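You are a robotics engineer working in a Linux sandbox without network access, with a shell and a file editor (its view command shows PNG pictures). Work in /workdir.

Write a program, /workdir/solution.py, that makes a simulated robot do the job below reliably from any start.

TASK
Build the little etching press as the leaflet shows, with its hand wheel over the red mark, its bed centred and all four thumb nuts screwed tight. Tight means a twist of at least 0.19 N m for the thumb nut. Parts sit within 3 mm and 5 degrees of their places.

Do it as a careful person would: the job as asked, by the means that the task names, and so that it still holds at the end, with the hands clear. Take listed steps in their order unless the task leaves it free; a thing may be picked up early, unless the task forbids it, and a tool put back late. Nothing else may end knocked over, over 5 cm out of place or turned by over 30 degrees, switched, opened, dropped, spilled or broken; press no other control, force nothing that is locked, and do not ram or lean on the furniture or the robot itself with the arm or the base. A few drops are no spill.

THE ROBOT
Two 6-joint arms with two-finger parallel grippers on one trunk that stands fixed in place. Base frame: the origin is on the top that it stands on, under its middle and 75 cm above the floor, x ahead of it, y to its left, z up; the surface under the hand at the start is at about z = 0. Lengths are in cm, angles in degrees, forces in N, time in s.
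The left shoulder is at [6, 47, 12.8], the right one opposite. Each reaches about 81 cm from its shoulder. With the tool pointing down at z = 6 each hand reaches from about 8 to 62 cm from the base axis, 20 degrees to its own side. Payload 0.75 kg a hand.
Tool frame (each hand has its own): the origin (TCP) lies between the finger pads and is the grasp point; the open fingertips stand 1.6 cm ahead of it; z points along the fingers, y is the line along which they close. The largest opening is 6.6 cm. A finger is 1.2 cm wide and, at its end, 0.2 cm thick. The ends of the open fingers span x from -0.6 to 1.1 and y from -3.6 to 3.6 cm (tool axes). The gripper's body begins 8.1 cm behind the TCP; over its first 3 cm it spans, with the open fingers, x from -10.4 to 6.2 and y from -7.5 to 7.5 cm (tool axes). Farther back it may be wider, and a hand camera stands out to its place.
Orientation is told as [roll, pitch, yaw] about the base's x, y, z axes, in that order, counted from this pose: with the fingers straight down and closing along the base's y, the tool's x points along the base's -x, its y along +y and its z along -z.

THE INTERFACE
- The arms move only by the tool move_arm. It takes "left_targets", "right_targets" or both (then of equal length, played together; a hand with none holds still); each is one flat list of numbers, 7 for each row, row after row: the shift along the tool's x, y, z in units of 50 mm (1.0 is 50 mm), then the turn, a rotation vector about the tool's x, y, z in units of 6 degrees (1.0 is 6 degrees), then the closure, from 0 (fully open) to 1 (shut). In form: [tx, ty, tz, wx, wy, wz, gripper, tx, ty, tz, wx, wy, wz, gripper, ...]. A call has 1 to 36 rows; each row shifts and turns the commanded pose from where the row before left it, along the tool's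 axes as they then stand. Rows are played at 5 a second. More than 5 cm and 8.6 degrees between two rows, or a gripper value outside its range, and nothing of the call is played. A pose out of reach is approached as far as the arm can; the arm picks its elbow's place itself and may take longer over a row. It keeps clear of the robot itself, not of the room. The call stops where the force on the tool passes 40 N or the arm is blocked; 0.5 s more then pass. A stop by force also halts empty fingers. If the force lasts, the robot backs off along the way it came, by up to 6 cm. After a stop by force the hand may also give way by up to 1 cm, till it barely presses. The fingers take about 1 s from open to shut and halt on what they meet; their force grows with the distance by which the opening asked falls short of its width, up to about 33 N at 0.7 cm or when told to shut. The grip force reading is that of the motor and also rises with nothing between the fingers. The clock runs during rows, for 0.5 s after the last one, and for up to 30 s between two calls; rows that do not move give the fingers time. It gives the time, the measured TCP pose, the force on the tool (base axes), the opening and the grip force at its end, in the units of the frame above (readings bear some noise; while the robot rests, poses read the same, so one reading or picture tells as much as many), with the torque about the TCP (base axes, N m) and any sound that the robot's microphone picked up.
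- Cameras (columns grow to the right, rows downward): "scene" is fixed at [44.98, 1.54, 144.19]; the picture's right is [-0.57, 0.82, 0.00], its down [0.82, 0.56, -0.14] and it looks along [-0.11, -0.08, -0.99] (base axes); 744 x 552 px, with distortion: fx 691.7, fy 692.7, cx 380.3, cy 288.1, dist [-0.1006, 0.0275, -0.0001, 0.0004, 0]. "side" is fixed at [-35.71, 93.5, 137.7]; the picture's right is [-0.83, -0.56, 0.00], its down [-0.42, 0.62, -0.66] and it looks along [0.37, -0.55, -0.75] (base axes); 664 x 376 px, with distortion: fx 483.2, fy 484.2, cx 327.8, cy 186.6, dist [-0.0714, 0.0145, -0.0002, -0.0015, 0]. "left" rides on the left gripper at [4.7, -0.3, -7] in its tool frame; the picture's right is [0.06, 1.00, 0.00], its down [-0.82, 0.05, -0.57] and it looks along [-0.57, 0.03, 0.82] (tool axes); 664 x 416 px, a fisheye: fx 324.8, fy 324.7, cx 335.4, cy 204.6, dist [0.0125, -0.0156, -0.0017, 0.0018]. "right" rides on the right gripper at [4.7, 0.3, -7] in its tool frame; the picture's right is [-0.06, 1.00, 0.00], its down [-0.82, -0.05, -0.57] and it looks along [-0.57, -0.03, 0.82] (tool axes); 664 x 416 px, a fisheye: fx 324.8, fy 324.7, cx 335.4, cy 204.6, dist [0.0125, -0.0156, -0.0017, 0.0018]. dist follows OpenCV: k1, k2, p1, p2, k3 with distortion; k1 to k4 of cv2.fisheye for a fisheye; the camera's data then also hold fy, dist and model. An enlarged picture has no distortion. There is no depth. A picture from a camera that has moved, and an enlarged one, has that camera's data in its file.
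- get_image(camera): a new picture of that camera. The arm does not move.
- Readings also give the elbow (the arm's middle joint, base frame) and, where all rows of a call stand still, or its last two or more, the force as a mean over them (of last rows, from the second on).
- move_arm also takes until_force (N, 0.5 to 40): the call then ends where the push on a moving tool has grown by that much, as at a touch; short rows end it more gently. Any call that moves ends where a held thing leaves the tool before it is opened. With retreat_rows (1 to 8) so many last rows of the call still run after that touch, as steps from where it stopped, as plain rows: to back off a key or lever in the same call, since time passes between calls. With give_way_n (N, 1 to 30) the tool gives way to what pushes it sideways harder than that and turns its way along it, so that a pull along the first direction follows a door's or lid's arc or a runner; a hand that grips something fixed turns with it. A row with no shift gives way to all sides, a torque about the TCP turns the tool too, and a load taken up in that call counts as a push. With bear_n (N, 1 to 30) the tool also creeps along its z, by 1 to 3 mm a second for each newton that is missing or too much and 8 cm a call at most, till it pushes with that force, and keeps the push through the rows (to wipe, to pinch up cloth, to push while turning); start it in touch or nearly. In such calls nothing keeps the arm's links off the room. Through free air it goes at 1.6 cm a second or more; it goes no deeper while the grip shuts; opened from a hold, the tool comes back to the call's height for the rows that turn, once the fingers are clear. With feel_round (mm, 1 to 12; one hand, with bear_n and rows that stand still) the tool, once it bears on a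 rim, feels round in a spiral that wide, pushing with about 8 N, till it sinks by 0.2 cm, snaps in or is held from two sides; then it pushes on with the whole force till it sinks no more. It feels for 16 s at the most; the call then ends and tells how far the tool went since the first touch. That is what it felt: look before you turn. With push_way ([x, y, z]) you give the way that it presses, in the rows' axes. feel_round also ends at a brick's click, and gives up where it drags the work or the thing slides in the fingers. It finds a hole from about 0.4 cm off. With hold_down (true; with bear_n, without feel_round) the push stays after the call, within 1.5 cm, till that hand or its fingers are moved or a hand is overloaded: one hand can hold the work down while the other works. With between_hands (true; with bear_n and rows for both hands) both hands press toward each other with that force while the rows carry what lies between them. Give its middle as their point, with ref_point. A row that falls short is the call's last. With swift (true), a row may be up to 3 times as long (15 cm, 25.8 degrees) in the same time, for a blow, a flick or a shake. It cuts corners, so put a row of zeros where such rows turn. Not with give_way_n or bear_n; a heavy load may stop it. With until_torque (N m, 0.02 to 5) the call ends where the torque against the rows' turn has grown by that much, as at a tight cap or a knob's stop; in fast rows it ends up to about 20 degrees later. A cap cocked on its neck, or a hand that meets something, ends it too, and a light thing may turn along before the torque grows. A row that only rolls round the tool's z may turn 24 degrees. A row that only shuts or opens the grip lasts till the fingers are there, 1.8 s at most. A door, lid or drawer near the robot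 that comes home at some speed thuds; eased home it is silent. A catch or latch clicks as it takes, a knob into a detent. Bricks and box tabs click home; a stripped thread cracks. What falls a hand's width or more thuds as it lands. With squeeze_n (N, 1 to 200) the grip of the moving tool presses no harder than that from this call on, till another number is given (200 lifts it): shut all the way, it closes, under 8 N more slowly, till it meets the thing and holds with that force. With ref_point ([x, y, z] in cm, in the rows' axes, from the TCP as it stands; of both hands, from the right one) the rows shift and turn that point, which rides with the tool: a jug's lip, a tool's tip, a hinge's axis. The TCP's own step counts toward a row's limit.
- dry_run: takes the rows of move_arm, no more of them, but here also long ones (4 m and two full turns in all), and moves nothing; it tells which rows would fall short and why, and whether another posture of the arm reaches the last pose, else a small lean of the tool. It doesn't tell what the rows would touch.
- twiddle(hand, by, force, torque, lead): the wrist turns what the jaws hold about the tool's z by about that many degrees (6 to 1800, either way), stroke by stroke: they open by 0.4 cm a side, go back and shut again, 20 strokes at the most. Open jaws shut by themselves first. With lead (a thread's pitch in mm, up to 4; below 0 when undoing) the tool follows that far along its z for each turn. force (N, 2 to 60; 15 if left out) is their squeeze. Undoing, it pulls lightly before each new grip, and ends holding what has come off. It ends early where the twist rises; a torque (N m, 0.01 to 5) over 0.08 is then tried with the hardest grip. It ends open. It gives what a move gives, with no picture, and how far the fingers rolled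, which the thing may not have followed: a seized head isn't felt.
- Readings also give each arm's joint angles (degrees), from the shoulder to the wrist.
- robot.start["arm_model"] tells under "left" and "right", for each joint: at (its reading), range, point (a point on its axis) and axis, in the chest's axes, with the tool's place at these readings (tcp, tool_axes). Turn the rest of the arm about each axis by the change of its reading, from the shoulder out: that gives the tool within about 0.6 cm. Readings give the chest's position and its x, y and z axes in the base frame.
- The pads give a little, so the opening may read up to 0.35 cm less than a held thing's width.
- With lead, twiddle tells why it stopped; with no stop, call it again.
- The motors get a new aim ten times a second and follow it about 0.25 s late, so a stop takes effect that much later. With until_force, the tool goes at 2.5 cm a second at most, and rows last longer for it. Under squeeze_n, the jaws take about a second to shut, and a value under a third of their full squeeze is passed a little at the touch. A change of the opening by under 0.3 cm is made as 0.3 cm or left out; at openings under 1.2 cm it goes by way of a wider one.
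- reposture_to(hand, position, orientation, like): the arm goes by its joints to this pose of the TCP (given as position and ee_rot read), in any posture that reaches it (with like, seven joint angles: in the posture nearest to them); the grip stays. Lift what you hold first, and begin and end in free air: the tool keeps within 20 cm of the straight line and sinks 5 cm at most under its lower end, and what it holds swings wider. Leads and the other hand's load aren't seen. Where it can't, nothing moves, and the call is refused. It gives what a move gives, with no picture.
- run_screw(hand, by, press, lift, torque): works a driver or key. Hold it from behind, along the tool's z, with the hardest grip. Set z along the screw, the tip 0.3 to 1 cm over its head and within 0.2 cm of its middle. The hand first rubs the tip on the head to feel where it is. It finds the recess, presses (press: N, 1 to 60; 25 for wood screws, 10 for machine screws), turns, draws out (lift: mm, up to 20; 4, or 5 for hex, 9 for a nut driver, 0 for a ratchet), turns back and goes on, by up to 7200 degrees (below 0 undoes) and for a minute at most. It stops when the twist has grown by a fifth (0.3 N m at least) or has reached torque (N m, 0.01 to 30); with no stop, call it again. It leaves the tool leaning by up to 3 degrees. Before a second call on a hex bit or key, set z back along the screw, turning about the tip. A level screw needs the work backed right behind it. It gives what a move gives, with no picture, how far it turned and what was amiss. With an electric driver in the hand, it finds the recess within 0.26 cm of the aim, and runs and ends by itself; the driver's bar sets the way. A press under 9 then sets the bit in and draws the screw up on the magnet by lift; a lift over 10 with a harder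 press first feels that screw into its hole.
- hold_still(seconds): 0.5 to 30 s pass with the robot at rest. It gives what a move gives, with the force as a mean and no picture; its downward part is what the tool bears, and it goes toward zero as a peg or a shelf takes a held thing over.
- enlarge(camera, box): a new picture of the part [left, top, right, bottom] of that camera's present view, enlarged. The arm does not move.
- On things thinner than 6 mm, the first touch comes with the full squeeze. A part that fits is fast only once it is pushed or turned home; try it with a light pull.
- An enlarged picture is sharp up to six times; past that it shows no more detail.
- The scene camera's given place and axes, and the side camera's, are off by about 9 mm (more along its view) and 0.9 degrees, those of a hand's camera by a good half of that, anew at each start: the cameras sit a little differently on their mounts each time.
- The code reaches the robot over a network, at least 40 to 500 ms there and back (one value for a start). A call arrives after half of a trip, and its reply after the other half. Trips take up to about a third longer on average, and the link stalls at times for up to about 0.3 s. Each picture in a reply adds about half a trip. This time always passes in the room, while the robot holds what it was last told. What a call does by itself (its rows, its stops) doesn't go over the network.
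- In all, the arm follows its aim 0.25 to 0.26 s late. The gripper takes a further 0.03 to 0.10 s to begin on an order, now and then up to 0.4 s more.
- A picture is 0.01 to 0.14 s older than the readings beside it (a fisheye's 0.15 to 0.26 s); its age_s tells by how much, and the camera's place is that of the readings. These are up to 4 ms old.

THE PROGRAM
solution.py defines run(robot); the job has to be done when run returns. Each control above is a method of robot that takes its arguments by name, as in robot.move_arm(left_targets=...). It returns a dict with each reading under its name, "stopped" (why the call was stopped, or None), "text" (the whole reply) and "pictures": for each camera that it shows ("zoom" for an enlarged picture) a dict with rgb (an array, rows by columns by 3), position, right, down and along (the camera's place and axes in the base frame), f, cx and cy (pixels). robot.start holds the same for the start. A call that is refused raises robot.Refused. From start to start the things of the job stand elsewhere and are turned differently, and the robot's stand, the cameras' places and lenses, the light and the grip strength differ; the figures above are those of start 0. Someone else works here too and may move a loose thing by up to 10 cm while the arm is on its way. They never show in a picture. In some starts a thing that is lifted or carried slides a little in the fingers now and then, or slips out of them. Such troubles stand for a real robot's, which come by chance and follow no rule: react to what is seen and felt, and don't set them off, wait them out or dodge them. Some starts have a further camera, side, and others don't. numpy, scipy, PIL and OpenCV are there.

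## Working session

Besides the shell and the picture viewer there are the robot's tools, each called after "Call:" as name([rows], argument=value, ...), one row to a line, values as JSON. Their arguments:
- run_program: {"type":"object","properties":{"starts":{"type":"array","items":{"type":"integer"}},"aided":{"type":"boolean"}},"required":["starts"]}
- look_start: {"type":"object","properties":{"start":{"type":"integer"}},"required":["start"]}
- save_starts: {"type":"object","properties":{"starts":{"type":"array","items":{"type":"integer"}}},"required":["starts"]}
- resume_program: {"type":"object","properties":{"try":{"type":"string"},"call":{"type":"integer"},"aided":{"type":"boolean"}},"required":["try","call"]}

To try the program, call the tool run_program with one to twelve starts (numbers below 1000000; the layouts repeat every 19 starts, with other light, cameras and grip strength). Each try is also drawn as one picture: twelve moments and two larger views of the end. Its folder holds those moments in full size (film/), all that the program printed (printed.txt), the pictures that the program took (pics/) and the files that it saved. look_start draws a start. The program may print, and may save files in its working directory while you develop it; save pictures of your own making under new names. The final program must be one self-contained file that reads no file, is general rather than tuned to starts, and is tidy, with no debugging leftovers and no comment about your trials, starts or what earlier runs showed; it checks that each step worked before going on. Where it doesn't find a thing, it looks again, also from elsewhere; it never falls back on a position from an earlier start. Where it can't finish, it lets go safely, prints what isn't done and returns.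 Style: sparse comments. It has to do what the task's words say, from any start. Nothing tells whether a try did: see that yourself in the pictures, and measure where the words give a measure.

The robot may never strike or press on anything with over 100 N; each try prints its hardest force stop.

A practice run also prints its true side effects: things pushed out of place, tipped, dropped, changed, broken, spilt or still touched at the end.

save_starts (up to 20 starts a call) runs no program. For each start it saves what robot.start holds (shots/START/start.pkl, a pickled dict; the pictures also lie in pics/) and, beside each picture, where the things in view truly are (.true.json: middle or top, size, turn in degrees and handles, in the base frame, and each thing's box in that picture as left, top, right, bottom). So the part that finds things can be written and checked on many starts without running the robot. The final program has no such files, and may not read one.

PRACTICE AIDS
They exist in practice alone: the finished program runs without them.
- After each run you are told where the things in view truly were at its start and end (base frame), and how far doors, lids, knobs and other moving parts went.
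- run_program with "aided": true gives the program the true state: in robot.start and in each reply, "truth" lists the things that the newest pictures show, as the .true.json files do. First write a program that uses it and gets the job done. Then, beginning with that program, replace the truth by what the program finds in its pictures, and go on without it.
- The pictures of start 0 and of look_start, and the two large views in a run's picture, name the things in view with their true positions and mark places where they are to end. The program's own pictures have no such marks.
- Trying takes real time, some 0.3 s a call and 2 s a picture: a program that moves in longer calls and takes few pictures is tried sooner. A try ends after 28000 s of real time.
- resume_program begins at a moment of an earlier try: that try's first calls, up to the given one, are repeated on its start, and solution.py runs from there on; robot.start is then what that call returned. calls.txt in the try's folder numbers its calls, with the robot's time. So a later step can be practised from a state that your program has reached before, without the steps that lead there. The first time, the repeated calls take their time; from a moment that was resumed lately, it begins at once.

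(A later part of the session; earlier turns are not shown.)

View /workdir/pics/scenes0.png

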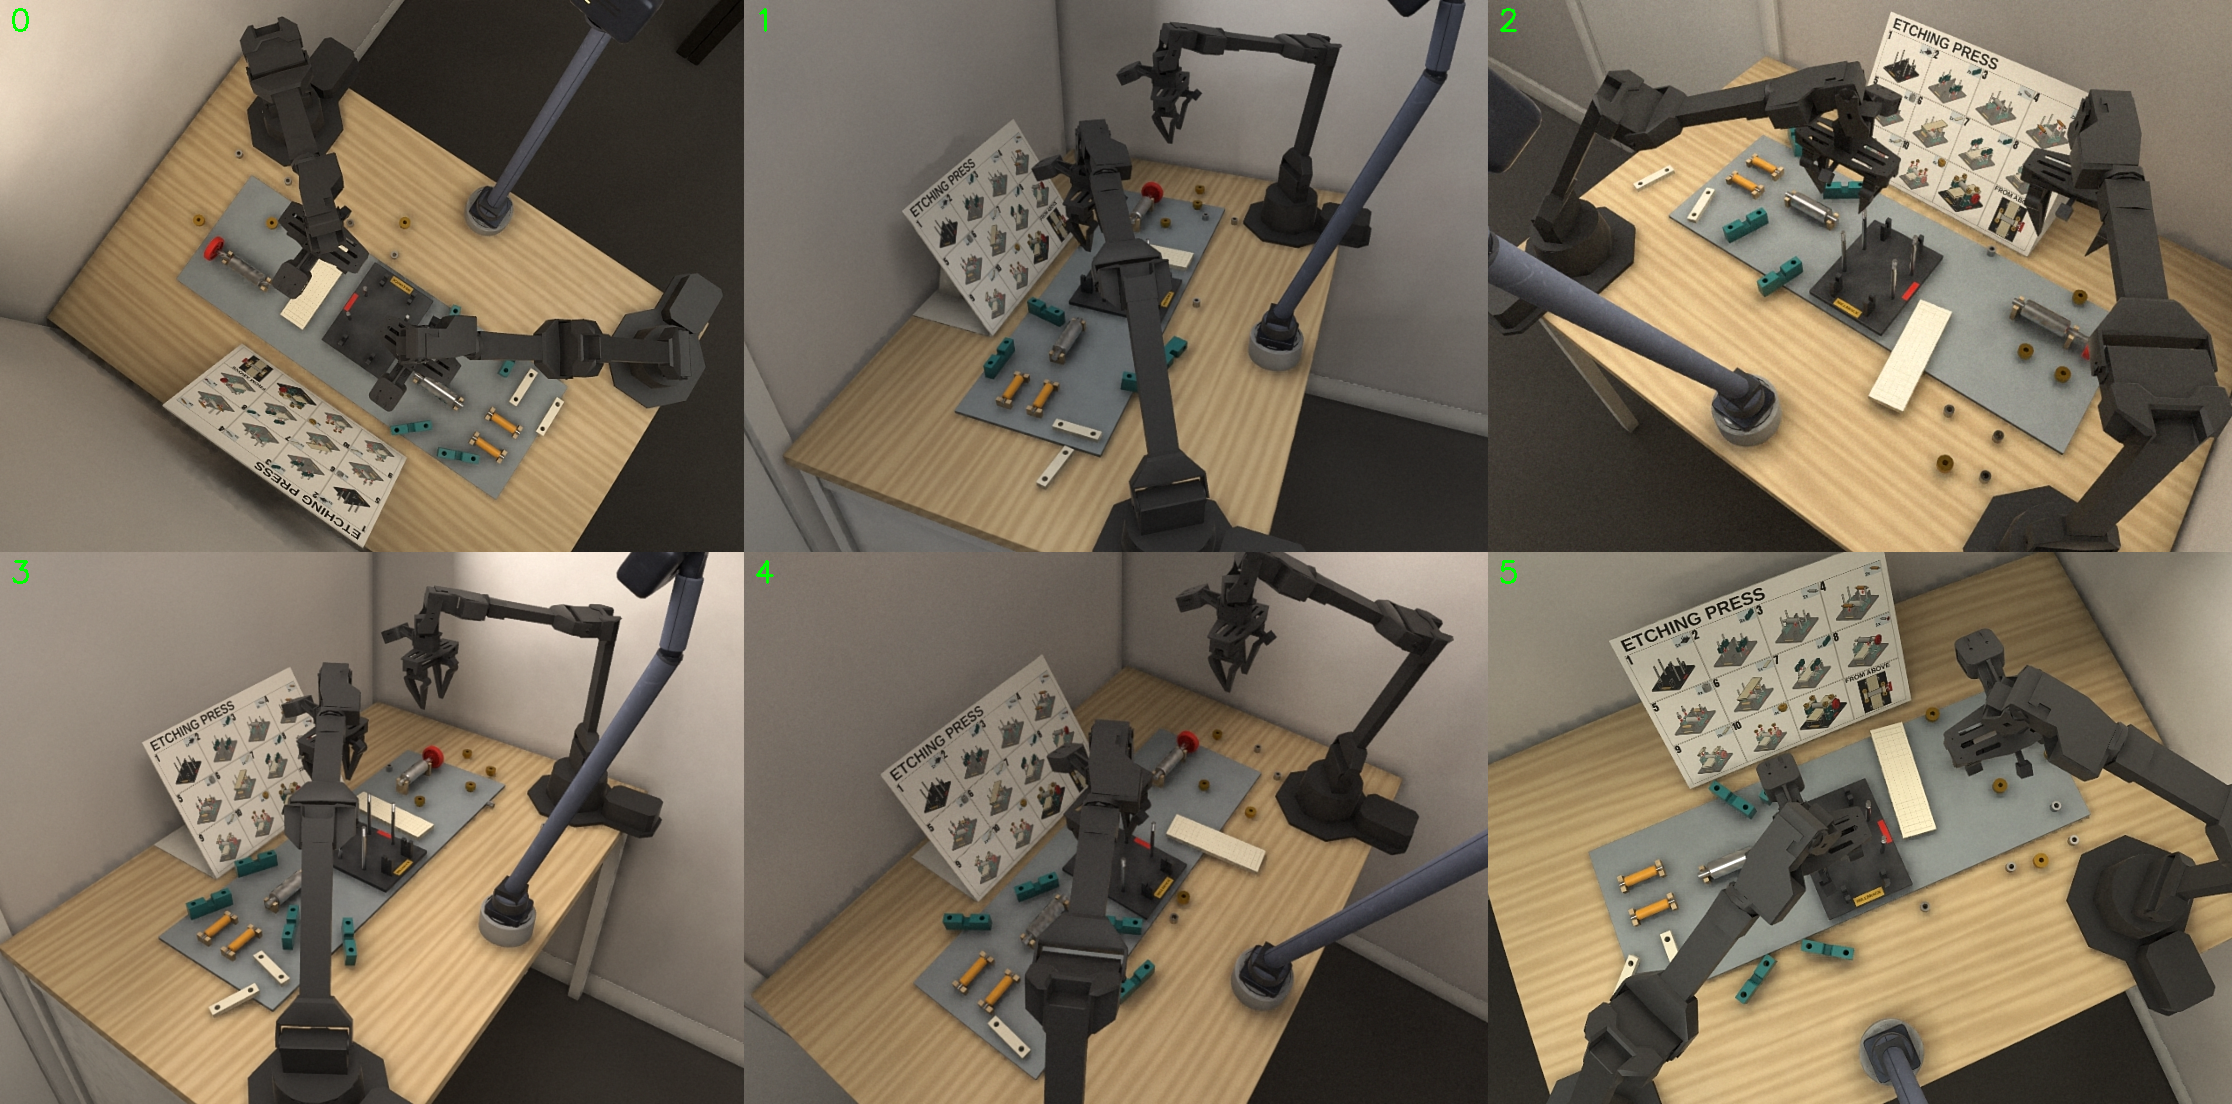

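View /workdir/pics/scenes1.png

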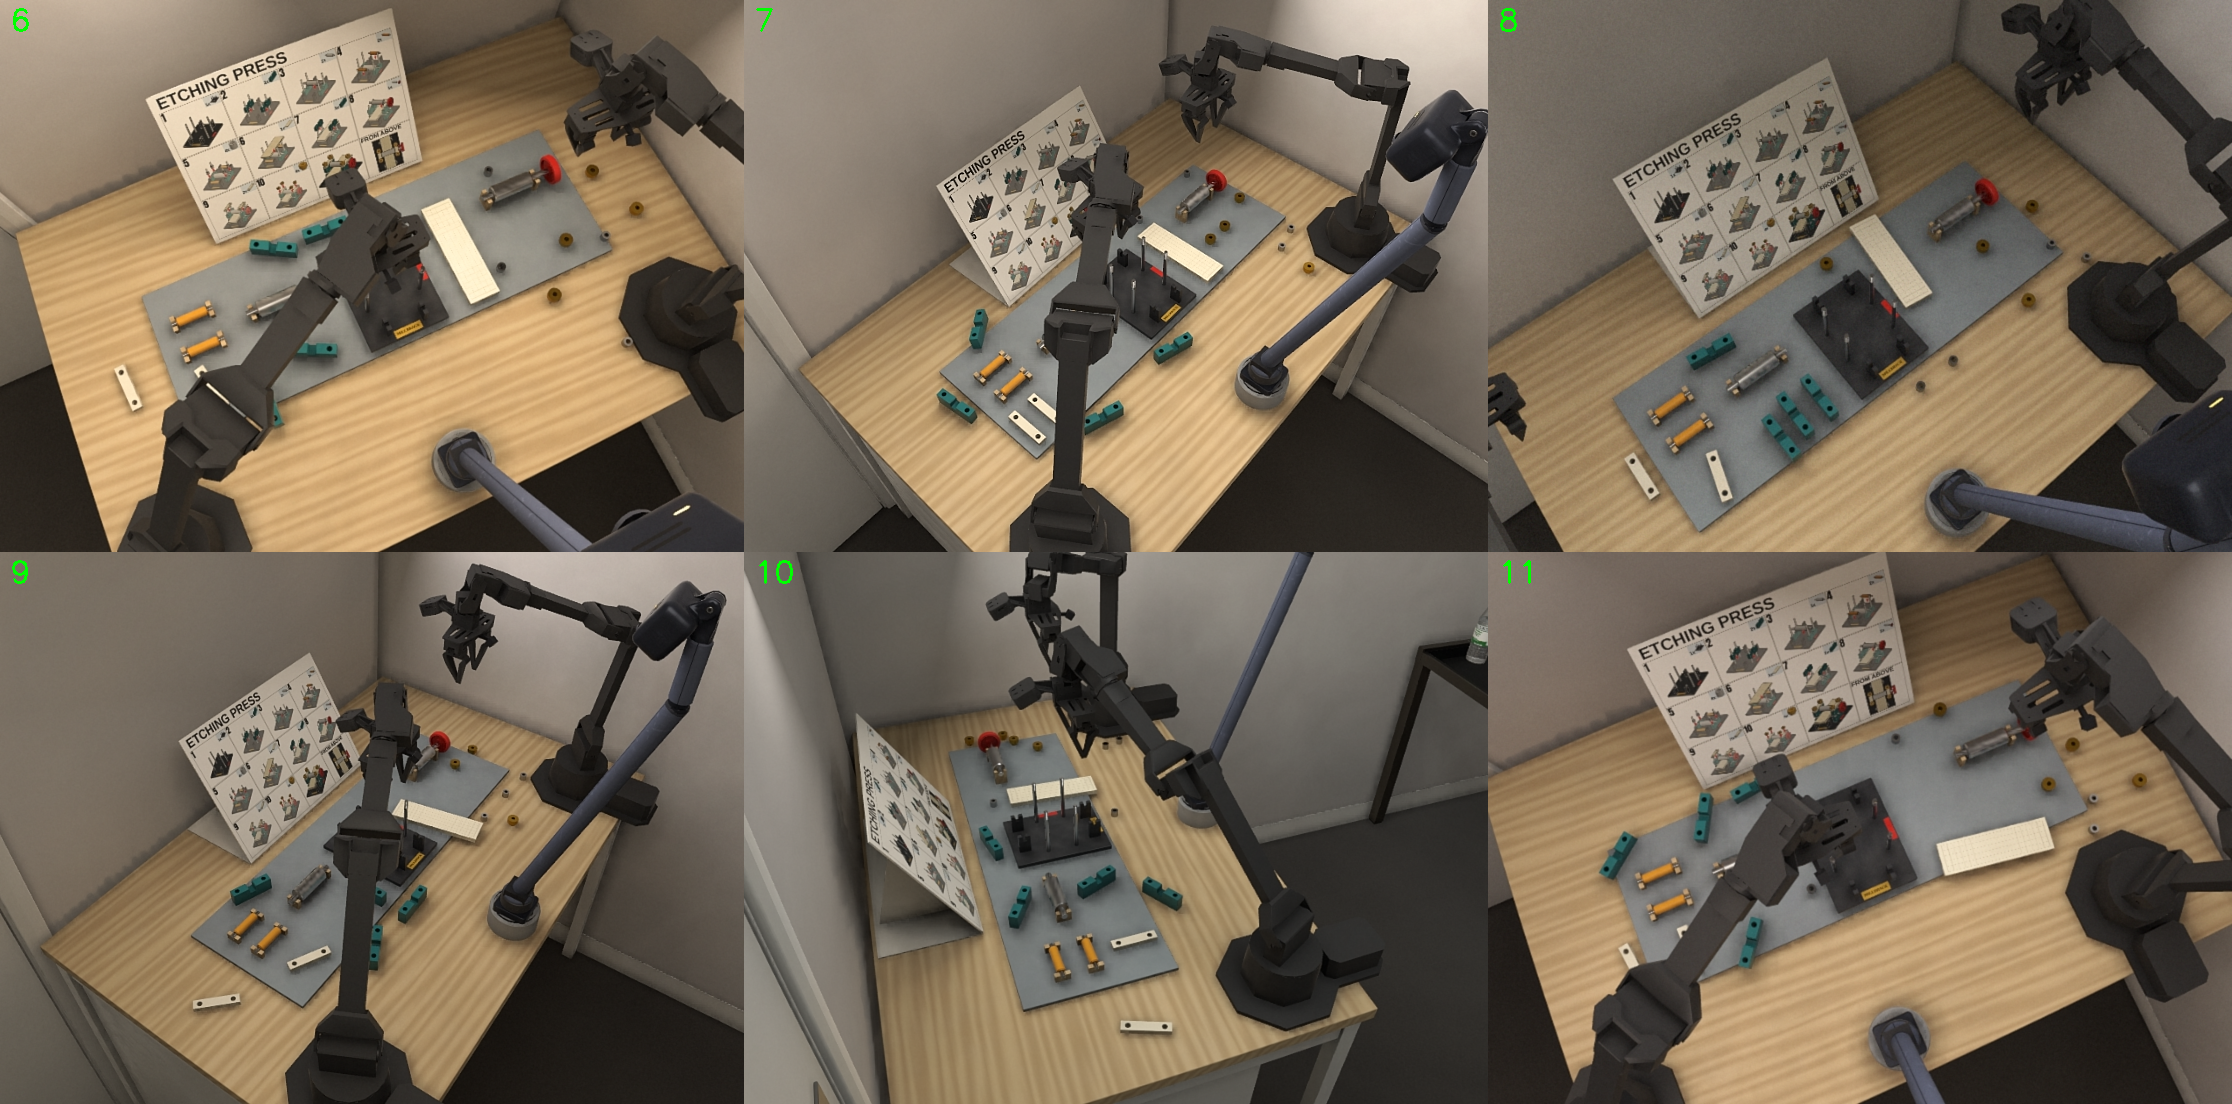

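View /workdir/pics/scenes2.png

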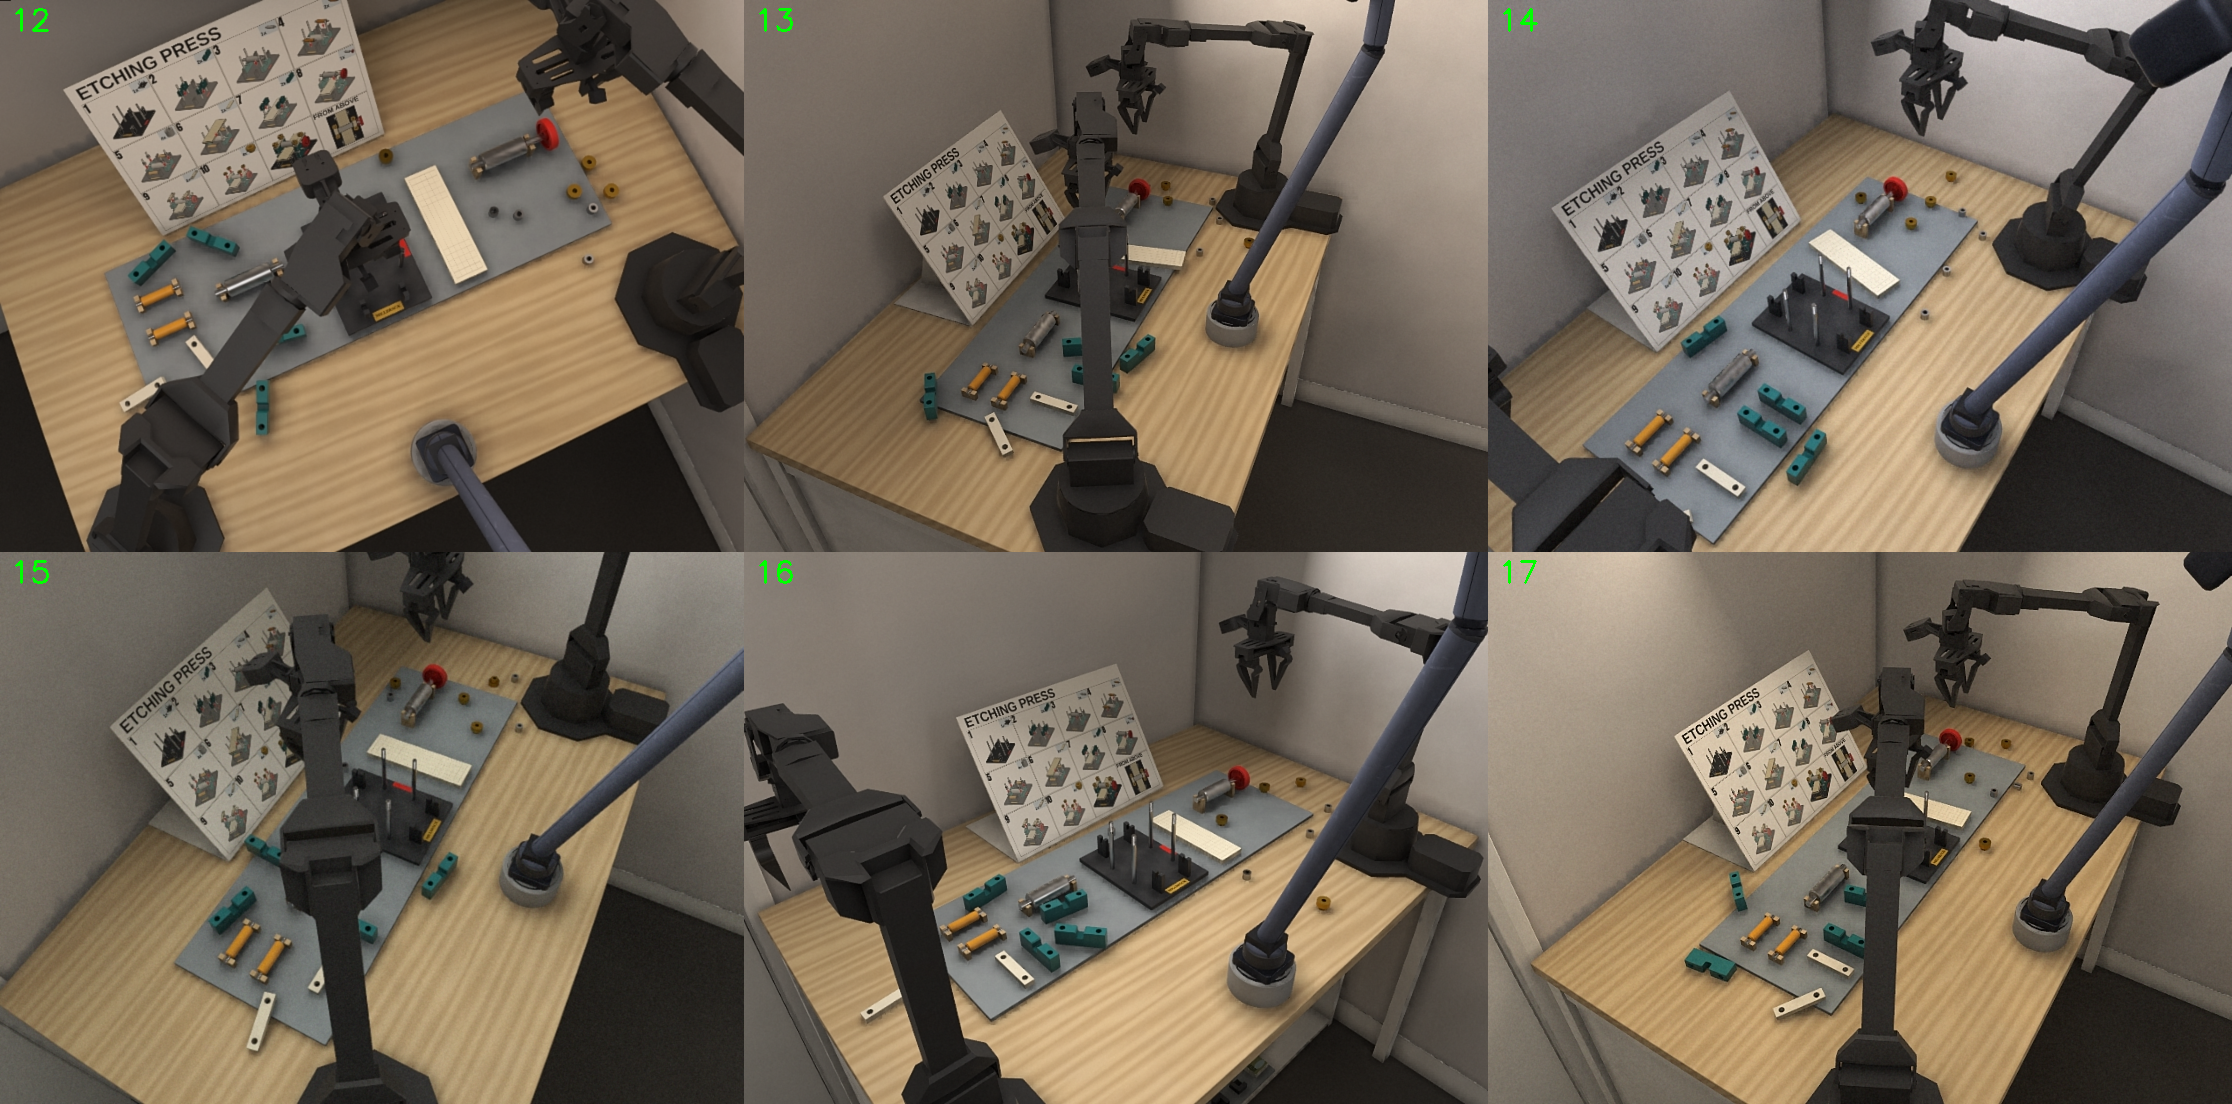

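```bash
cd /workdir; cat > tab.py <<'E'
import json,glob,pickle,collections
for s in range(19):
    T={}
    for f in glob.glob(f'shots/{s}/pics/*.true.json'):
        for t in json.load(open(f))['things']:
            T[(t['name'],tuple(t['centre']))]=t
    d=pickle.load(open(f'shots/{s}/start.pkl','rb'))
    print('---',s,d['left_position'],d['left_ee_rot'],d['right_position'],d['chest position'],list(d['pictures']))
    by=collections.defaultdict(list)
    for k in sorted(T): 
        t=T[k]; by[t['name']].append(f"{t['centre']} y{t['yaw']:.0f}"+(f" t{t['tilt']}" if t['tilt'] not in (0,) else ''))
    for n in by: print('  ',n,'|',' ; '.join(by[n]))
E
python3 tab.py
```

```text
--- 0 [35.07, 3.39, 22.17] [1.1, 0.7, -0.4] [29.57, -19.37, 29.98] [0.01, -0.01, 12.8] ['scene', 'right', 'left', 'side']
   bearing block | [23.7, 21.1, 2.3] y93 ; [25.2, 6.6, 2.3] y-76 ; [46.6, 22.7, 2.3] y-156 ; [47.3, 11.6, 2.3] y42
   bridge bar | [27.3, 26.5, 1.3] y-90 ; [29.3, 34.4, 1.3] y91
   lower press roller | [37.9, 12.0, 2.6] y-180 t90
   press bed | [33.3, -21.3, 1.4] y-90
   spacer sleeve | [18.6, -39.9, 0.7] y-1 ; [18.7, -23.3, 0.7] y-77 ; [19.1, -11.5, 0.7] y97 ; [19.5, -52.6, 0.7] y31
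   thin bed roller | [35.8, 27.0, 2.0] y-180 t90 ; [41.8, 27.0, 2.0] y-180 t90
   thumb nut | [12.1, -13.5, 0.9] y-154
   top press roller | [39.9, -36.6, 3.9] y-180 t90
--- 1 [34.98, 4.33, 22.17] [1.1, 0.8, -0.3] [30.37, -28.72, 29.0] [-0.0, 0.01, 12.79] ['scene', 'right', 'left', 'side']
   bearing block | [18.6, 7.9, 0.9] y-64 t90 ; [19.9, 18.1, 2.1] y102 t8 ; [45.4, 6.0, 2.3] y76 ; [47.7, 21.2, 2.3] y179
   bridge bar | [27.3, 31.5, 1.3] y-90 ; [27.7, 39.2, 0.5] y-9
   lower press roller | [37.8, 12.0, 2.6] y-180 t90
   press bed | [33.3, -21.3, 1.4] y-90
   spacer sleeve | [18.2, -8.9, 0.7] y162 ; [18.3, -42.3, 0.7] y-27 ; [25.1, -40.6, 1.5] y11 ; [49.0, -39.9, 1.5] y97
   thin bed roller | [35.8, 27.0, 2.0] y-180 t90 ; [41.8, 27.0, 2.0] y-180 t90
   thumb nut | [48.9, -20.5, 1.7] y37
   top press roller | [39.9, -36.6, 3.9] y-180 t90
--- 2 [28.66, 2.34, 22.15] [1.2, 0.7, -0.4] [36.98, -27.85, 26.53] [-0.01, -0.02, 12.79] ['scene', 'right', 'left', 'side']
   bearing block | [22.2, 11.7, 2.3] y76 ; [27.6, 24.4, 2.3] y71 ; [45.3, 14.7, 2.3] y37 ; [51.4, 31.8, 2.0] y139 t10
   bridge bar | [27.1, 35.5, 1.3] y107 ; [27.4, 49.3, 0.5] y-106
   lower press roller | [37.9, 17.0, 2.6] y180 t90
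   press bed | [22.9, -14.9, 1.4] y-81
   spacer sleeve | [12.1, -34.5, 0.7] y87 ; [18.1, -24.8, 0.7] y25 ; [18.7, -33.1, 0.7] y66 ; [49.0, -15.4, 1.5] y73
   thin bed roller | [35.8, 32.0, 2.0] y180 t90 ; [41.8, 32.0, 2.0] y180 t90
   thumb nut | [48.6, -32.9, 1.7] y163
   top press roller | [39.9, -31.6, 3.9] y-180 t90
--- 3 [34.83, 4.96, 22.14] [1.1, 0.8, -0.3] [33.64, -24.84, 27.24] [-0.01, 0.01, 12.78] ['scene', 'right', 'left', 'side']
   bearing block | [20.3, 21.1, 2.1] y43 t10 ; [30.7, 24.5, 2.3] y32 ; [47.1, 28.8, 2.3] y-23 ; [48.2, 15.0, 2.3] y-27
   bridge bar | [27.6, 33.3, 1.3] y77 ; [28.0, 41.9, 1.0] y157 t7
   lower press roller | [37.8, 17.0, 2.6] y-180 t90
   press bed | [36.6, -15.2, 1.4] y-94
   spacer sleeve | [7.0, -32.0, 0.7] y-85 ; [20.7, -32.9, 0.7] y-91 t90 ; [46.5, 1.2, 1.5] y90 ; [47.8, -31.3, 1.5] y-174
   thin bed roller | [35.8, 32.0, 2.0] y-180 t90 ; [41.8, 32.0, 2.0] y-180 t90
   thumb nut | [33.8, -23.2, 1.7] y-120
   top press roller | [39.9, -31.6, 3.9] y-180 t90
--- 4 [28.75, 1.74, 22.23] [1.1, 0.6, -0.5] [27.42, -31.7, 33.97] [0.01, -0.01, 12.82] ['scene', 'right', 'left', 'side']
   bearing block | [18.0, 12.5, 1.5] y169 ; [26.2, 5.2, 2.3] y118 ; [43.8, 7.3, 2.3] y-30 ; [49.4, 20.5, 2.3] y-56
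   bridge bar | [27.2, 24.9, 1.3] y-115 ; [29.4, 31.9, 1.3] y83
   lower press roller | [37.9, 12.0, 2.6] y180 t90
   press bed | [20.8, -22.1, 1.3] y98 t4
   spacer sleeve | [18.3, -48.5, 0.7] y55 ; [18.9, -2.4, 0.7] y-168 ; [26.2, -54.5, 0.7] y-40 ; [49.0, -25.2, 1.5] y157
   thin bed roller | [35.8, 27.0, 2.0] y-180 t90 ; [41.8, 27.0, 2.0] y-180 t90
   thumb nut | [19.7, -7.2, 0.9] y180
   top press roller | [39.9, -36.6, 3.9] y-180 t90
--- 5 [28.81, -0.1, 22.38] [0.8, 0.4, -0.5] [31.06, -27.97, 28.43] [0.02, 0.01, 12.81] ['scene', 'right', 'left', 'side']
   bearing block | [18.5, 3.0, 1.5] y-33 ; [18.7, 15.4, 1.5] y31 ; [47.9, 8.2, 2.3] y-57 ; [48.0, -0.1, 2.3] y35
   bridge bar | [26.8, 35.4, 1.1] y-136 t10 ; [27.3, 26.5, 1.3] y-90
   lower press roller | [37.9, 12.0, 2.6] y180 t90
   press bed | [40.1, -19.8, 1.4] y-97
   spacer sleeve | [18.7, -14.4, 0.7] y71 ; [18.9, -42.4, 0.7] y6 ; [19.1, -30.4, 0.7] y-51 ; [25.4, -42.0, 1.5] y99
   thin bed roller | [35.8, 27.0, 2.0] y180 t90 ; [41.8, 27.0, 2.0] y180 t90
   thumb nut | [48.8, -29.4, 1.7] y-82
   top press roller | [39.9, -36.6, 3.9] y-180 t90
--- 6 [28.64, 2.62, 22.18] [1.1, 0.6, -0.5] [33.76, -37.81, 24.61] [-0.0, -0.01, 12.79] ['scene', 'right', 'left', 'side']
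   bearing block | [22.0, 25.1, 2.3] y-91 ; [27.3, 15.0, 2.3] y-27 ; [46.8, 4.2, 2.3] y-4 ; [47.4, 14.1, 2.3] y-30
   bridge bar | [28.7, 33.3, 1.3] y103 ; [34.9, 46.8, 0.5] y95
   lower press roller | [37.9, 17.0, 2.6] y180 t90
   press bed | [33.3, -16.3, 1.4] y-90
   spacer sleeve | [5.7, -35.6, 0.7] y-35 ; [24.5, -42.1, 1.5] y69 ; [27.2, -21.6, 1.5] y164 ; [45.3, -28.6, 1.5] y-125
   thin bed roller | [35.8, 32.0, 2.0] y180 t90 ; [41.8, 32.0, 2.0] y180 t90
   thumb nut | [18.7, -27.9, 0.9] y106
   top press roller | [39.9, -31.6, 3.9] y-180 t90
--- 7 [34.72, 5.76, 22.19] [1.1, 0.8, -0.4] [38.26, -29.08, 26.23] [0.01, 0.0, 12.82] ['scene', 'right', 'left', 'side']
   bearing block | [18.1, 4.8, 1.5] y165 ; [18.2, 25.7, 1.5] y-18 ; [40.6, 42.3, 1.5] y-83 ; [50.7, 27.8, 2.1] y41 t11
   bridge bar | [27.3, 31.5, 1.3] y-90 ; [27.3, 36.5, 1.3] y-90
   lower press roller | [37.9, 17.0, 2.6] y180 t90
   press bed | [33.3, -16.3, 1.4] y-90
   spacer sleeve | [17.2, -33.5, 0.7] y94 ; [18.7, -39.7, 0.7] y57 ; [46.7, -18.1, 1.5] y-37 ; [48.3, -38.0, 1.5] y-165
   thin bed roller | [35.8, 32.0, 2.0] y180 t90 ; [41.8, 32.0, 2.0] y180 t90
   thumb nut | [30.3, -23.7, 1.7] y-90
   top press roller | [39.9, -31.6, 3.9] y-180 t90
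--- 8 [39.59, 46.88, 28.56] [0.1, 1.2, 0.1] [35.42, -47.04, 29.37] [-0.0, 0.0, 12.81] ['scene', 'right', 'left', 'side']
   bearing block | [25.6, 15.5, 2.3] y-88 ; [27.3, 6.5, 2.3] y-90 ; [27.3, 11.5, 2.3] y-90 ; [45.6, 16.3, 2.3] y174
   bridge bar | [27.0, 27.0, 1.3] y-105 ; [35.0, 37.2, 0.5] y90
   lower press roller | [37.9, 12.0, 2.6] y-180 t90
   press bed | [40.8, -19.9, 1.4] y-97
   spacer sleeve | [18.2, -50.0, 0.7] y-130 ; [18.6, -15.9, 0.7] y171 ; [18.6, -8.5, 0.7] y-165 ; [24.3, -46.3, 1.5] y-138
   thin bed roller | [35.8, 27.0, 2.0] y-180 t90 ; [41.8, 27.0, 2.0] y-180 t90
   thumb nut | [47.3, -10.0, 1.7] y160
   top press roller | [39.9, -36.6, 3.9] y-180 t90
--- 9 [28.73, 0.76, 22.16] [1.2, 0.7, -0.5] [30.26, -28.99, 32.8] [0.01, -0.01, 12.8] ['scene', 'right', 'left', 'side']
   bearing block | [18.2, 8.6, 1.5] y-179 ; [18.2, 21.7, 1.5] y-152 ; [27.3, 11.5, 2.3] y-90 ; [46.8, 24.7, 2.3] y160
   bridge bar | [27.0, 30.9, 1.3] y153 ; [35.1, 47.6, 0.5] y-44
   lower press roller | [37.9, 17.0, 2.6] y180 t90
   press bed | [26.8, -15.5, 1.4] y-79
   spacer sleeve | [17.8, -41.9, 0.7] y-102 ; [18.5, -33.6, 0.7] y-9 ; [18.8, -23.3, 0.7] y-36 ; [47.8, -22.9, 1.5] y-67
   thin bed roller | [35.8, 32.0, 2.0] y180 t90 ; [41.8, 32.0, 2.0] y180 t90
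   thumb nut | [46.0, -17.4, 1.7] y29
   top press roller | [39.9, -31.6, 3.9] y-180 t90
--- 10 [28.8, 2.66, 26.6] [1.1, 0.6, -0.3] [27.47, -22.37, 32.72] [0.01, -0.0, 12.79] ['scene', 'right', 'left', 'side']
   bearing block | [18.0, 22.1, 1.5] y32 ; [29.3, 15.7, 2.3] y112 ; [45.0, 17.6, 2.3] y-31 ; [46.6, -2.3, 2.3] y12
   bridge bar | [27.3, 31.5, 1.3] y-90 ; [31.6, 49.1, 0.5] y69
   lower press roller | [37.8, 17.0, 2.6] y-180 t90
   press bed | [29.6, -17.1, 1.4] y-93
   spacer sleeve | [7.3, -33.9, 0.7] y118 ; [11.4, -32.7, 0.7] y-92 ; [18.2, -5.8, 0.7] y109 ; [43.3, -16.8, 1.5] y-58
   thin bed roller | [35.8, 32.0, 2.0] y-180 t90 ; [41.8, 32.0, 2.0] y-180 t90
   thumb nut | [43.9, -45.4, 0.9] y99
   top press roller | [39.9, -31.6, 3.9] y-180 t90
--- 11 [28.77, 0.94, 22.16] [1.2, 0.6, -0.4] [32.26, -36.54, 30.24] [0.0, 0.0, 12.8] ['scene', 'right', 'left', 'side']
   bearing block | [24.1, 16.4, 2.3] y54 ; [47.5, 32.4, 2.3] y39 ; [47.7, 16.1, 2.3] y-118 ; [49.5, 5.8, 2.3] y6
   bridge bar | [27.3, 26.5, 1.3] y-90 ; [28.5, 36.7, 0.5] y98
   lower press roller | [37.9, 12.0, 2.6] y-180 t90
   press bed | [22.5, -28.8, 1.4] y-10
   spacer sleeve | [18.3, -46.6, 0.7] y-49 ; [23.3, -49.2, 0.7] y148 ; [28.6, 3.5, 1.5] y68 ; [47.8, -21.1, 1.5] y176
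   thin bed roller | [35.8, 27.0, 2.0] y-180 t90 ; [41.8, 27.0, 2.0] y-180 t90
   thumb nut | [49.6, -30.8, 1.7] y66
   top press roller | [39.9, -36.6, 3.9] y-180 t90
--- 12 [28.73, 2.05, 22.2] [1.2, 0.6, -0.4] [36.78, -32.51, 27.81] [-0.01, 0.0, 12.81] ['scene', 'right', 'left', 'side']
   bearing block | [18.0, 23.0, 1.9] y66 t6 ; [27.1, 16.2, 2.3] y171 ; [46.4, 20.2, 2.3] y-45 ; [47.3, 30.9, 2.3] y-157
   bridge bar | [27.8, 40.2, 1.2] y6 t9 ; [29.0, 28.6, 1.3] y106
   lower press roller | [37.9, 17.0, 2.6] y-180 t90
   press bed | [33.3, -16.3, 1.4] y-90
   spacer sleeve | [18.0, -35.6, 0.7] y-10 ; [25.4, -40.2, 1.5] y111 ; [29.6, -28.2, 1.5] y176 ; [31.8, -24.6, 1.5] y162
   thin bed roller | [35.8, 32.0, 2.0] y-180 t90 ; [41.8, 32.0, 2.0] y-180 t90
   thumb nut | [48.2, -12.2, 1.7] y159
   top press roller | [39.9, -31.6, 3.9] y-180 t90
--- 13 [28.75, 0.6, 22.14] [1.2, 0.6, -0.5] [32.23, -31.2, 25.59] [0.02, 0.01, 12.78] ['scene', 'right', 'left', 'side']
   bearing block | [13.7, 14.5, 1.5] y-16 ; [17.8, 24.1, 2.3] y-86 ; [23.1, 17.2, 2.3] y-61 ; [42.3, 39.0, 2.3] y35
   bridge bar | [22.3, 31.5, 1.3] y-90 ; [27.6, 41.0, 1.1] y50 t10
   lower press roller | [32.9, 17.0, 2.6] y-180 t90
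   press bed | [25.5, -15.1, 1.4] y100
   spacer sleeve | [13.5, -37.0, 0.7] y-175 ; [13.8, -22.4, 0.7] y166 ; [17.8, -45.2, 0.7] y-72 ; [35.4, -45.4, 0.7] y2
   thin bed roller | [30.8, 32.0, 2.0] y-180 t90 ; [36.8, 32.0, 2.0] y-180 t90
   thumb nut | [41.5, -16.7, 1.7] y-48
   top press roller | [34.9, -31.6, 3.9] y-180 t90
--- 14 [39.62, 46.91, 28.07] [0.1, 1.1, -0.2] [29.3, -36.41, 28.65] [0.01, -0.02, 12.79] ['scene', 'right', 'left', 'side']
   bearing block | [18.6, 16.6, 1.5] y4 ; [27.3, 11.5, 2.3] y-90 ; [27.3, 16.5, 2.3] y-90 ; [47.4, 8.1, 2.3] y-9
   bridge bar | [27.3, 26.5, 1.3] y-90 ; [29.3, 36.8, 1.0] y144 t7
   lower press roller | [37.8, 12.0, 2.6] y-180 t90
   press bed | [36.4, -22.0, 1.4] y-103
   spacer sleeve | [18.2, -18.5, 0.7] y-14 ; [18.9, -43.6, 0.7] y103 ; [20.2, -30.5, 0.7] y47 ; [25.4, -47.0, 1.5] y-126
   thin bed roller | [35.8, 27.0, 2.0] y-180 t90 ; [41.8, 27.0, 2.0] y-180 t90
   thumb nut | [45.9, -39.1, 1.7] y-160
   top press roller | [39.9, -36.6, 3.9] y-180 t90
--- 15 [34.67, 6.16, 22.18] [1.1, 0.8, -0.4] [28.31, -21.22, 29.38] [0.01, 0.01, 12.79] ['scene', 'right', 'left', 'side']
   bearing block | [13.8, 6.3, 1.5] y-9 ; [22.3, 21.5, 2.3] y-90 ; [40.9, 27.9, 2.3] y-12 ; [42.3, 15.7, 2.3] y-94
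   bridge bar | [22.3, 29.3, 1.3] y179 ; [26.8, 40.9, 1.1] y-167 t8
   lower press roller | [32.8, 17.0, 2.6] y-180 t90
   press bed | [28.3, -16.3, 1.4] y-90
   spacer sleeve | [13.8, -34.6, 0.7] y135 ; [19.9, -49.7, 0.7] y52 ; [40.4, -8.2, 1.5] y-177 ; [41.8, -30.8, 1.5] y93
   thin bed roller | [30.8, 32.0, 2.0] y-180 t90 ; [36.8, 32.0, 2.0] y-180 t90
   thumb nut | [42.7, -35.0, 1.7] y-49
   top press roller | [34.9, -31.6, 3.9] y-180 t90
--- 16 [39.56, 46.88, 24.68] [0.1, 1.1, 0.0] [38.14, -46.74, 25.38] [-0.01, -0.02, 12.82] ['scene', 'right', 'left', 'side']
   bearing block | [25.2, 14.7, 2.3] y-51 ; [27.3, 21.5, 2.3] y-90 ; [33.0, 12.1, 2.3] y-9 ; [45.6, 20.2, 2.3] y-172
   bridge bar | [27.3, 26.5, 1.3] y-90 ; [35.2, 44.3, 0.5] y4
   lower press roller | [37.9, 12.0, 2.6] y-180 t90
   press bed | [33.3, -21.3, 1.4] y-90
   spacer sleeve | [17.9, -40.0, 0.7] y146 ; [18.1, -19.5, 0.7] y-59 ; [20.9, -51.7, 0.7] y-104 ; [45.9, -10.1, 1.5] y-48
   thin bed roller | [35.8, 27.0, 2.0] y-180 t90 ; [41.8, 27.0, 2.0] y-180 t90
   thumb nut | [32.9, -29.5, 1.7] y-30
   top press roller | [39.9, -36.6, 3.9] y-180 t90
--- 17 [28.7, 2.08, 22.2] [1.1, 0.7, -0.4] [31.8, -27.09, 26.14] [-0.0, 0.0, 12.81] ['scene', 'right', 'left', 'side']
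   bearing block | [27.3, 21.5, 2.3] y-90 ; [29.7, 10.8, 2.3] y-76 ; [44.7, 37.1, 0.9] y-82 t90 ; [51.4, 21.6, 2.1] y49 t9
   bridge bar | [27.0, 35.8, 1.1] y146 t9 ; [27.3, 26.5, 1.3] y-90
   lower press roller | [37.8, 12.0, 2.6] y-180 t90
   press bed | [34.3, -19.2, 1.4] y95
   spacer sleeve | [19.2, -43.9, 0.7] y65 ; [20.1, -38.4, 0.7] y-94 t90 ; [23.4, -32.2, 1.5] y138 ; [51.2, -29.5, 0.7] y92 t90
   thin bed roller | [35.8, 27.0, 2.0] y-180 t90 ; [41.8, 27.0, 2.0] y-180 t90
   thumb nut | [18.1, -15.7, 0.9] y106
   top press roller | [39.9, -36.6, 3.9] y-180 t90
--- 18 [34.8, 5.34, 22.18] [1.1, 0.8, -0.4] [37.86, -29.03, 22.43] [0.01, -0.01, 12.8] ['scene', 'right', 'left', 'side']
   bearing block | [26.1, 17.8, 2.3] y-131 ; [27.3, 11.5, 2.3] y-90 ; [44.1, 17.7, 2.3] y180 ; [50.9, 28.4, 2.1] y-128 t10
   bridge bar | [27.3, 26.5, 1.3] y-90 ; [34.8, 37.9, 0.9] y-25 t6
   lower press roller | [37.8, 12.0, 2.6] y-180 t90
   press bed | [33.3, -21.3, 1.4] y-90
   spacer sleeve | [16.4, -38.8, 0.7] y141 ; [18.4, -22.7, 0.7] y97 ; [19.7, -48.9, 0.7] y2 ; [49.2, -15.9, 1.5] y-52
   thin bed roller | [35.8, 27.0, 2.0] y-180 t90 ; [41.8, 27.0, 2.0] y-180 t90
   thumb nut | [47.3, -28.7, 1.7] y30
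   top press roller | [39.9, -36.6, 3.9] y-180 t90
```

```bash
cd /workdir; cat > solution.py <<'E'
import numpy as np, cv2
def save(name, r, cam='zoom'):
    cv2.imwrite(name, r['pictures'][cam]['rgb'][..., ::-1])
def run(robot):
    print([k for k in dir(robot) if not k.startswith('_')])
    print(robot.start.get('truth'))
    for i, b in enumerate([[140,60,270,190],[220,30,350,160],[300,0,430,130],[170,130,300,260],[250,100,380,230],[320,70,450,200]]):
        r = robot.enlarge(camera='scene', box=b)
        if i == 0: print(r['text'], {k:v for k,v in r['pictures']['zoom'].items() if k!='rgb'}, r['pictures']['zoom']['rgb'].shape)
        save(f'leaf{i}.png', r)
    r = robot.move_arm(left_targets=[0,0,-1,0,0,0,0]*2)
    print(r['text'], list(r['pictures']), list(r))
    r = robot.hold_still(seconds=1)
    print(r['text'], list(r['pictures']), list(r))
    r = robot.get_image(camera='left')
    print(r['text'], list(r['pictures']), list(r))
    r = robot.dry_run(left_targets=[0,0,-1,0,0,0,0]*2)
    print(r)
E
```

```text
(no output)
```

Call:
run_program(starts=[6], aided=true)

```text
start 6: the program ran to its end; ended at 4 s after 10 calls; force stops 0; side effects: none; picture: runs/002_start6/film.png
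truly, at the start (base frame, cm): bearing block middle [27.3, 15.0, 2.3], turned -27.0 degrees; bearing block middle [22.0, 25.1, 2.3], turned -91.0 degrees; bearing block middle [46.8, 4.2, 2.3], turned -4.0 degrees; bearing block middle [47.4, 14.1, 2.3], turned -30.0 degrees; lower press roller middle [37.9, 17.0, 2.6], turned 180.0 degrees; thin bed roller middle [35.8, 32.0, 2.0], turned 180.0 degrees; thin bed roller middle [41.8, 32.0, 2.0], turned 180.0 degrees; spacer sleeve middle [27.2, -21.6, 1.5], turned 164.0 degrees; spacer sleeve middle [45.3, -28.6, 1.5], turned -125.0 degrees; spacer sleeve middle [24.5, -42.1, 1.5], turned 69.0 degrees; spacer sleeve middle [5.7, -35.6, 0.7], turned -35.0 degrees; press bed middle [33.3, -16.3, 1.4], turned -90.0 degrees; top press roller middle [39.9, -31.6, 3.9], turned -180.0 degrees; bridge bar middle [34.9, 46.8, 0.5], turned 95.0 degrees; bridge bar middle [28.7, 33.3, 1.3], turned 103.0 degrees; thumb nut middle [18.7, -27.9, 0.9], turned 106.0 degrees
truly, at the end (base frame, cm): bearing block middle [27.3, 15.0, 2.3], turned -27.0 degrees; bearing block middle [22.0, 25.1, 2.3], turned -91.0 degrees; bearing block middle [46.8, 4.2, 2.3], turned -4.0 degrees; bearing block middle [47.4, 14.1, 2.3], turned -30.0 degrees; lower press roller middle [37.9, 17.0, 2.6], turned 180.0 degrees; thin bed roller middle [35.8, 32.0, 2.0], turned 180.0 degrees; thin bed roller middle [41.8, 32.0, 2.0], turned 180.0 degrees; spacer sleeve middle [27.2, -21.6, 1.5], turned 164.0 degrees; spacer sleeve middle [45.3, -28.6, 1.5], turned -125.0 degrees; spacer sleeve middle [24.5, -42.1, 1.5], turned 69.0 degrees; spacer sleeve middle [5.7, -35.6, 0.7], turned -35.0 degrees; press bed middle [33.3, -16.3, 1.4], turned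 -90.0 degrees; top press roller middle [39.9, -31.6, 3.9], turned -180.0 degrees; bridge bar middle [34.9, 46.8, 0.5], turned 95.0 degrees; bridge bar middle [28.7, 33.3, 1.3], turned 103.0 degrees; thumb nut middle [18.7, -27.9, 0.9], turned 106.0 degrees
: 'left hand would fall short: row 1, 2 (row 1: joint 5 at its end (1 is at the shoulder); short by 4.9 cm and 0.0 degrees; no clear posture reaches the last pose from here)', 'left hand would fall short': 'row 1, 2 (row 1: joint 5 at its end (1 is at the shoulder); short by 4.9 cm and 0.0 degrees; no clear posture reaches the last pose from here)', 'truth': [{'name': 'bearing block', 'centre': [27.3, 15.0, 2.3], 'size': [1.8, 8.4, 3.0], 'yaw': -27.0, 'tilt': 0, 'foot_top_z': [0.8, 3.8]}, {'name': 'bearing block', 'centre': [22.0, 25.1, 2.3], 'size': [1.8, 8.4, 3.0], 'yaw': -91.0, 'tilt': 0, 'foot_top_z': [0.8, 3.8]}, {'name': 'bearing block', 'centre': [46.8, 4.2, 2.3], 'size': [1.8, 8.4, 3.0], 'yaw': -4.0, 'tilt': 0, 'foot_top_z': [0.8, 3.8]}, {'name': 'bearing block', 'centre': [47.4, 14.1, 2.3], 'size': [1.8, 8.4, 3.0], 'yaw': -30.0, 'tilt': 0, 'foot_top_z': [0.8, 3.8]}, {'name': 'lower press roller', 'centre': [37.9, 17.0, 2.6], 'size': [3.0, 3.0, 12.0], 'yaw': 180.0, 'tilt': 90, 'foot_top_z': [0.9, 4.3]}, {'name': 'thin bed roller', 'centre': [35.8, 32.0, 2.0], 'size': [1.6, 1.6, 7.8], 'yaw': 180.0, 'tilt': 90, 'foot_top_z': [1.1, 2.9]}, {'name': 'thin bed roller', 'centre': [41.8, 32.0, 2.0], 'size': [1.6, 1.6, 7.8], 'yaw': 180.0, 'tilt': 90, 'foot_top_z': [1.1, 2.9]}, {'name': 'spacer sleeve', 'centre': [27.2, -21.6, 1.5], 'size': [1.6, 1.6, 1.4], 'yaw': 164.0, 'tilt': 0, 'foot_top_z': [0.8, 2.2]}, {'name': 'spacer sleeve', 'centre': [45.3, -28.6, 1.5], 'size': [1.6, 1.6, 1.4], 'yaw': -125.0, 'tilt': 0, 'foot_top_z':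 [0.8, 2.2]}, {'name': 'spacer sleeve', 'centre': [24.5, -42.1, 1.5], 'size': [1.6, 1.6, 1.4], 'yaw': 69.0, 'tilt': 0, 'foot_top_z': [0.8, 2.2]}, {'name': 'spacer sleeve', 'centre': [5.7, -35.6, 0.7], 'size': [1.6, 1.6, 1.4], 'yaw': -35.0, 'tilt': 0, 'foot_top_z': [0.0, 1.4]}, {'name': 'press bed', 'centre': [33.3, -16.3, 1.4], 'size': [5.8, 20.0, 1.2], 'yaw': -90.0, 'tilt': 0, 'foot_top_z': [0.8, 2.0]}, {'name': 'top press roller', 'centre': [39.9, -31.6, 3.9], 'size': [5.6, 5.6, 15.2], 'yaw': -180.0, 'tilt': 90, 'foot_top_z': [0.8, 7.0]}, {'name': 'bridge bar', 'centre': [34.9, 46.8, 0.5], 'size': [1.8, 8.4, 1.0], 'yaw': 95.0, 'tilt': 0, 'foot_top_z': [0.0, 1.0]}, {'name': 'bridge bar', 'centre': [28.7, 33.3, 1.3], 'size': [1.8, 8.4, 1.0], 'yaw': 103.0, 'tilt': 0, 'foot_top_z': [0.8, 1.8]}, {'name': 'thumb nut', 'centre': [18.7, -27.9, 0.9], 'size': [2.5, 2.5, 1.7], 'yaw': 106.0, 'tilt': 0, 'foot_top_z': [0.0, 1.7]}], 'pictures': {}}
```

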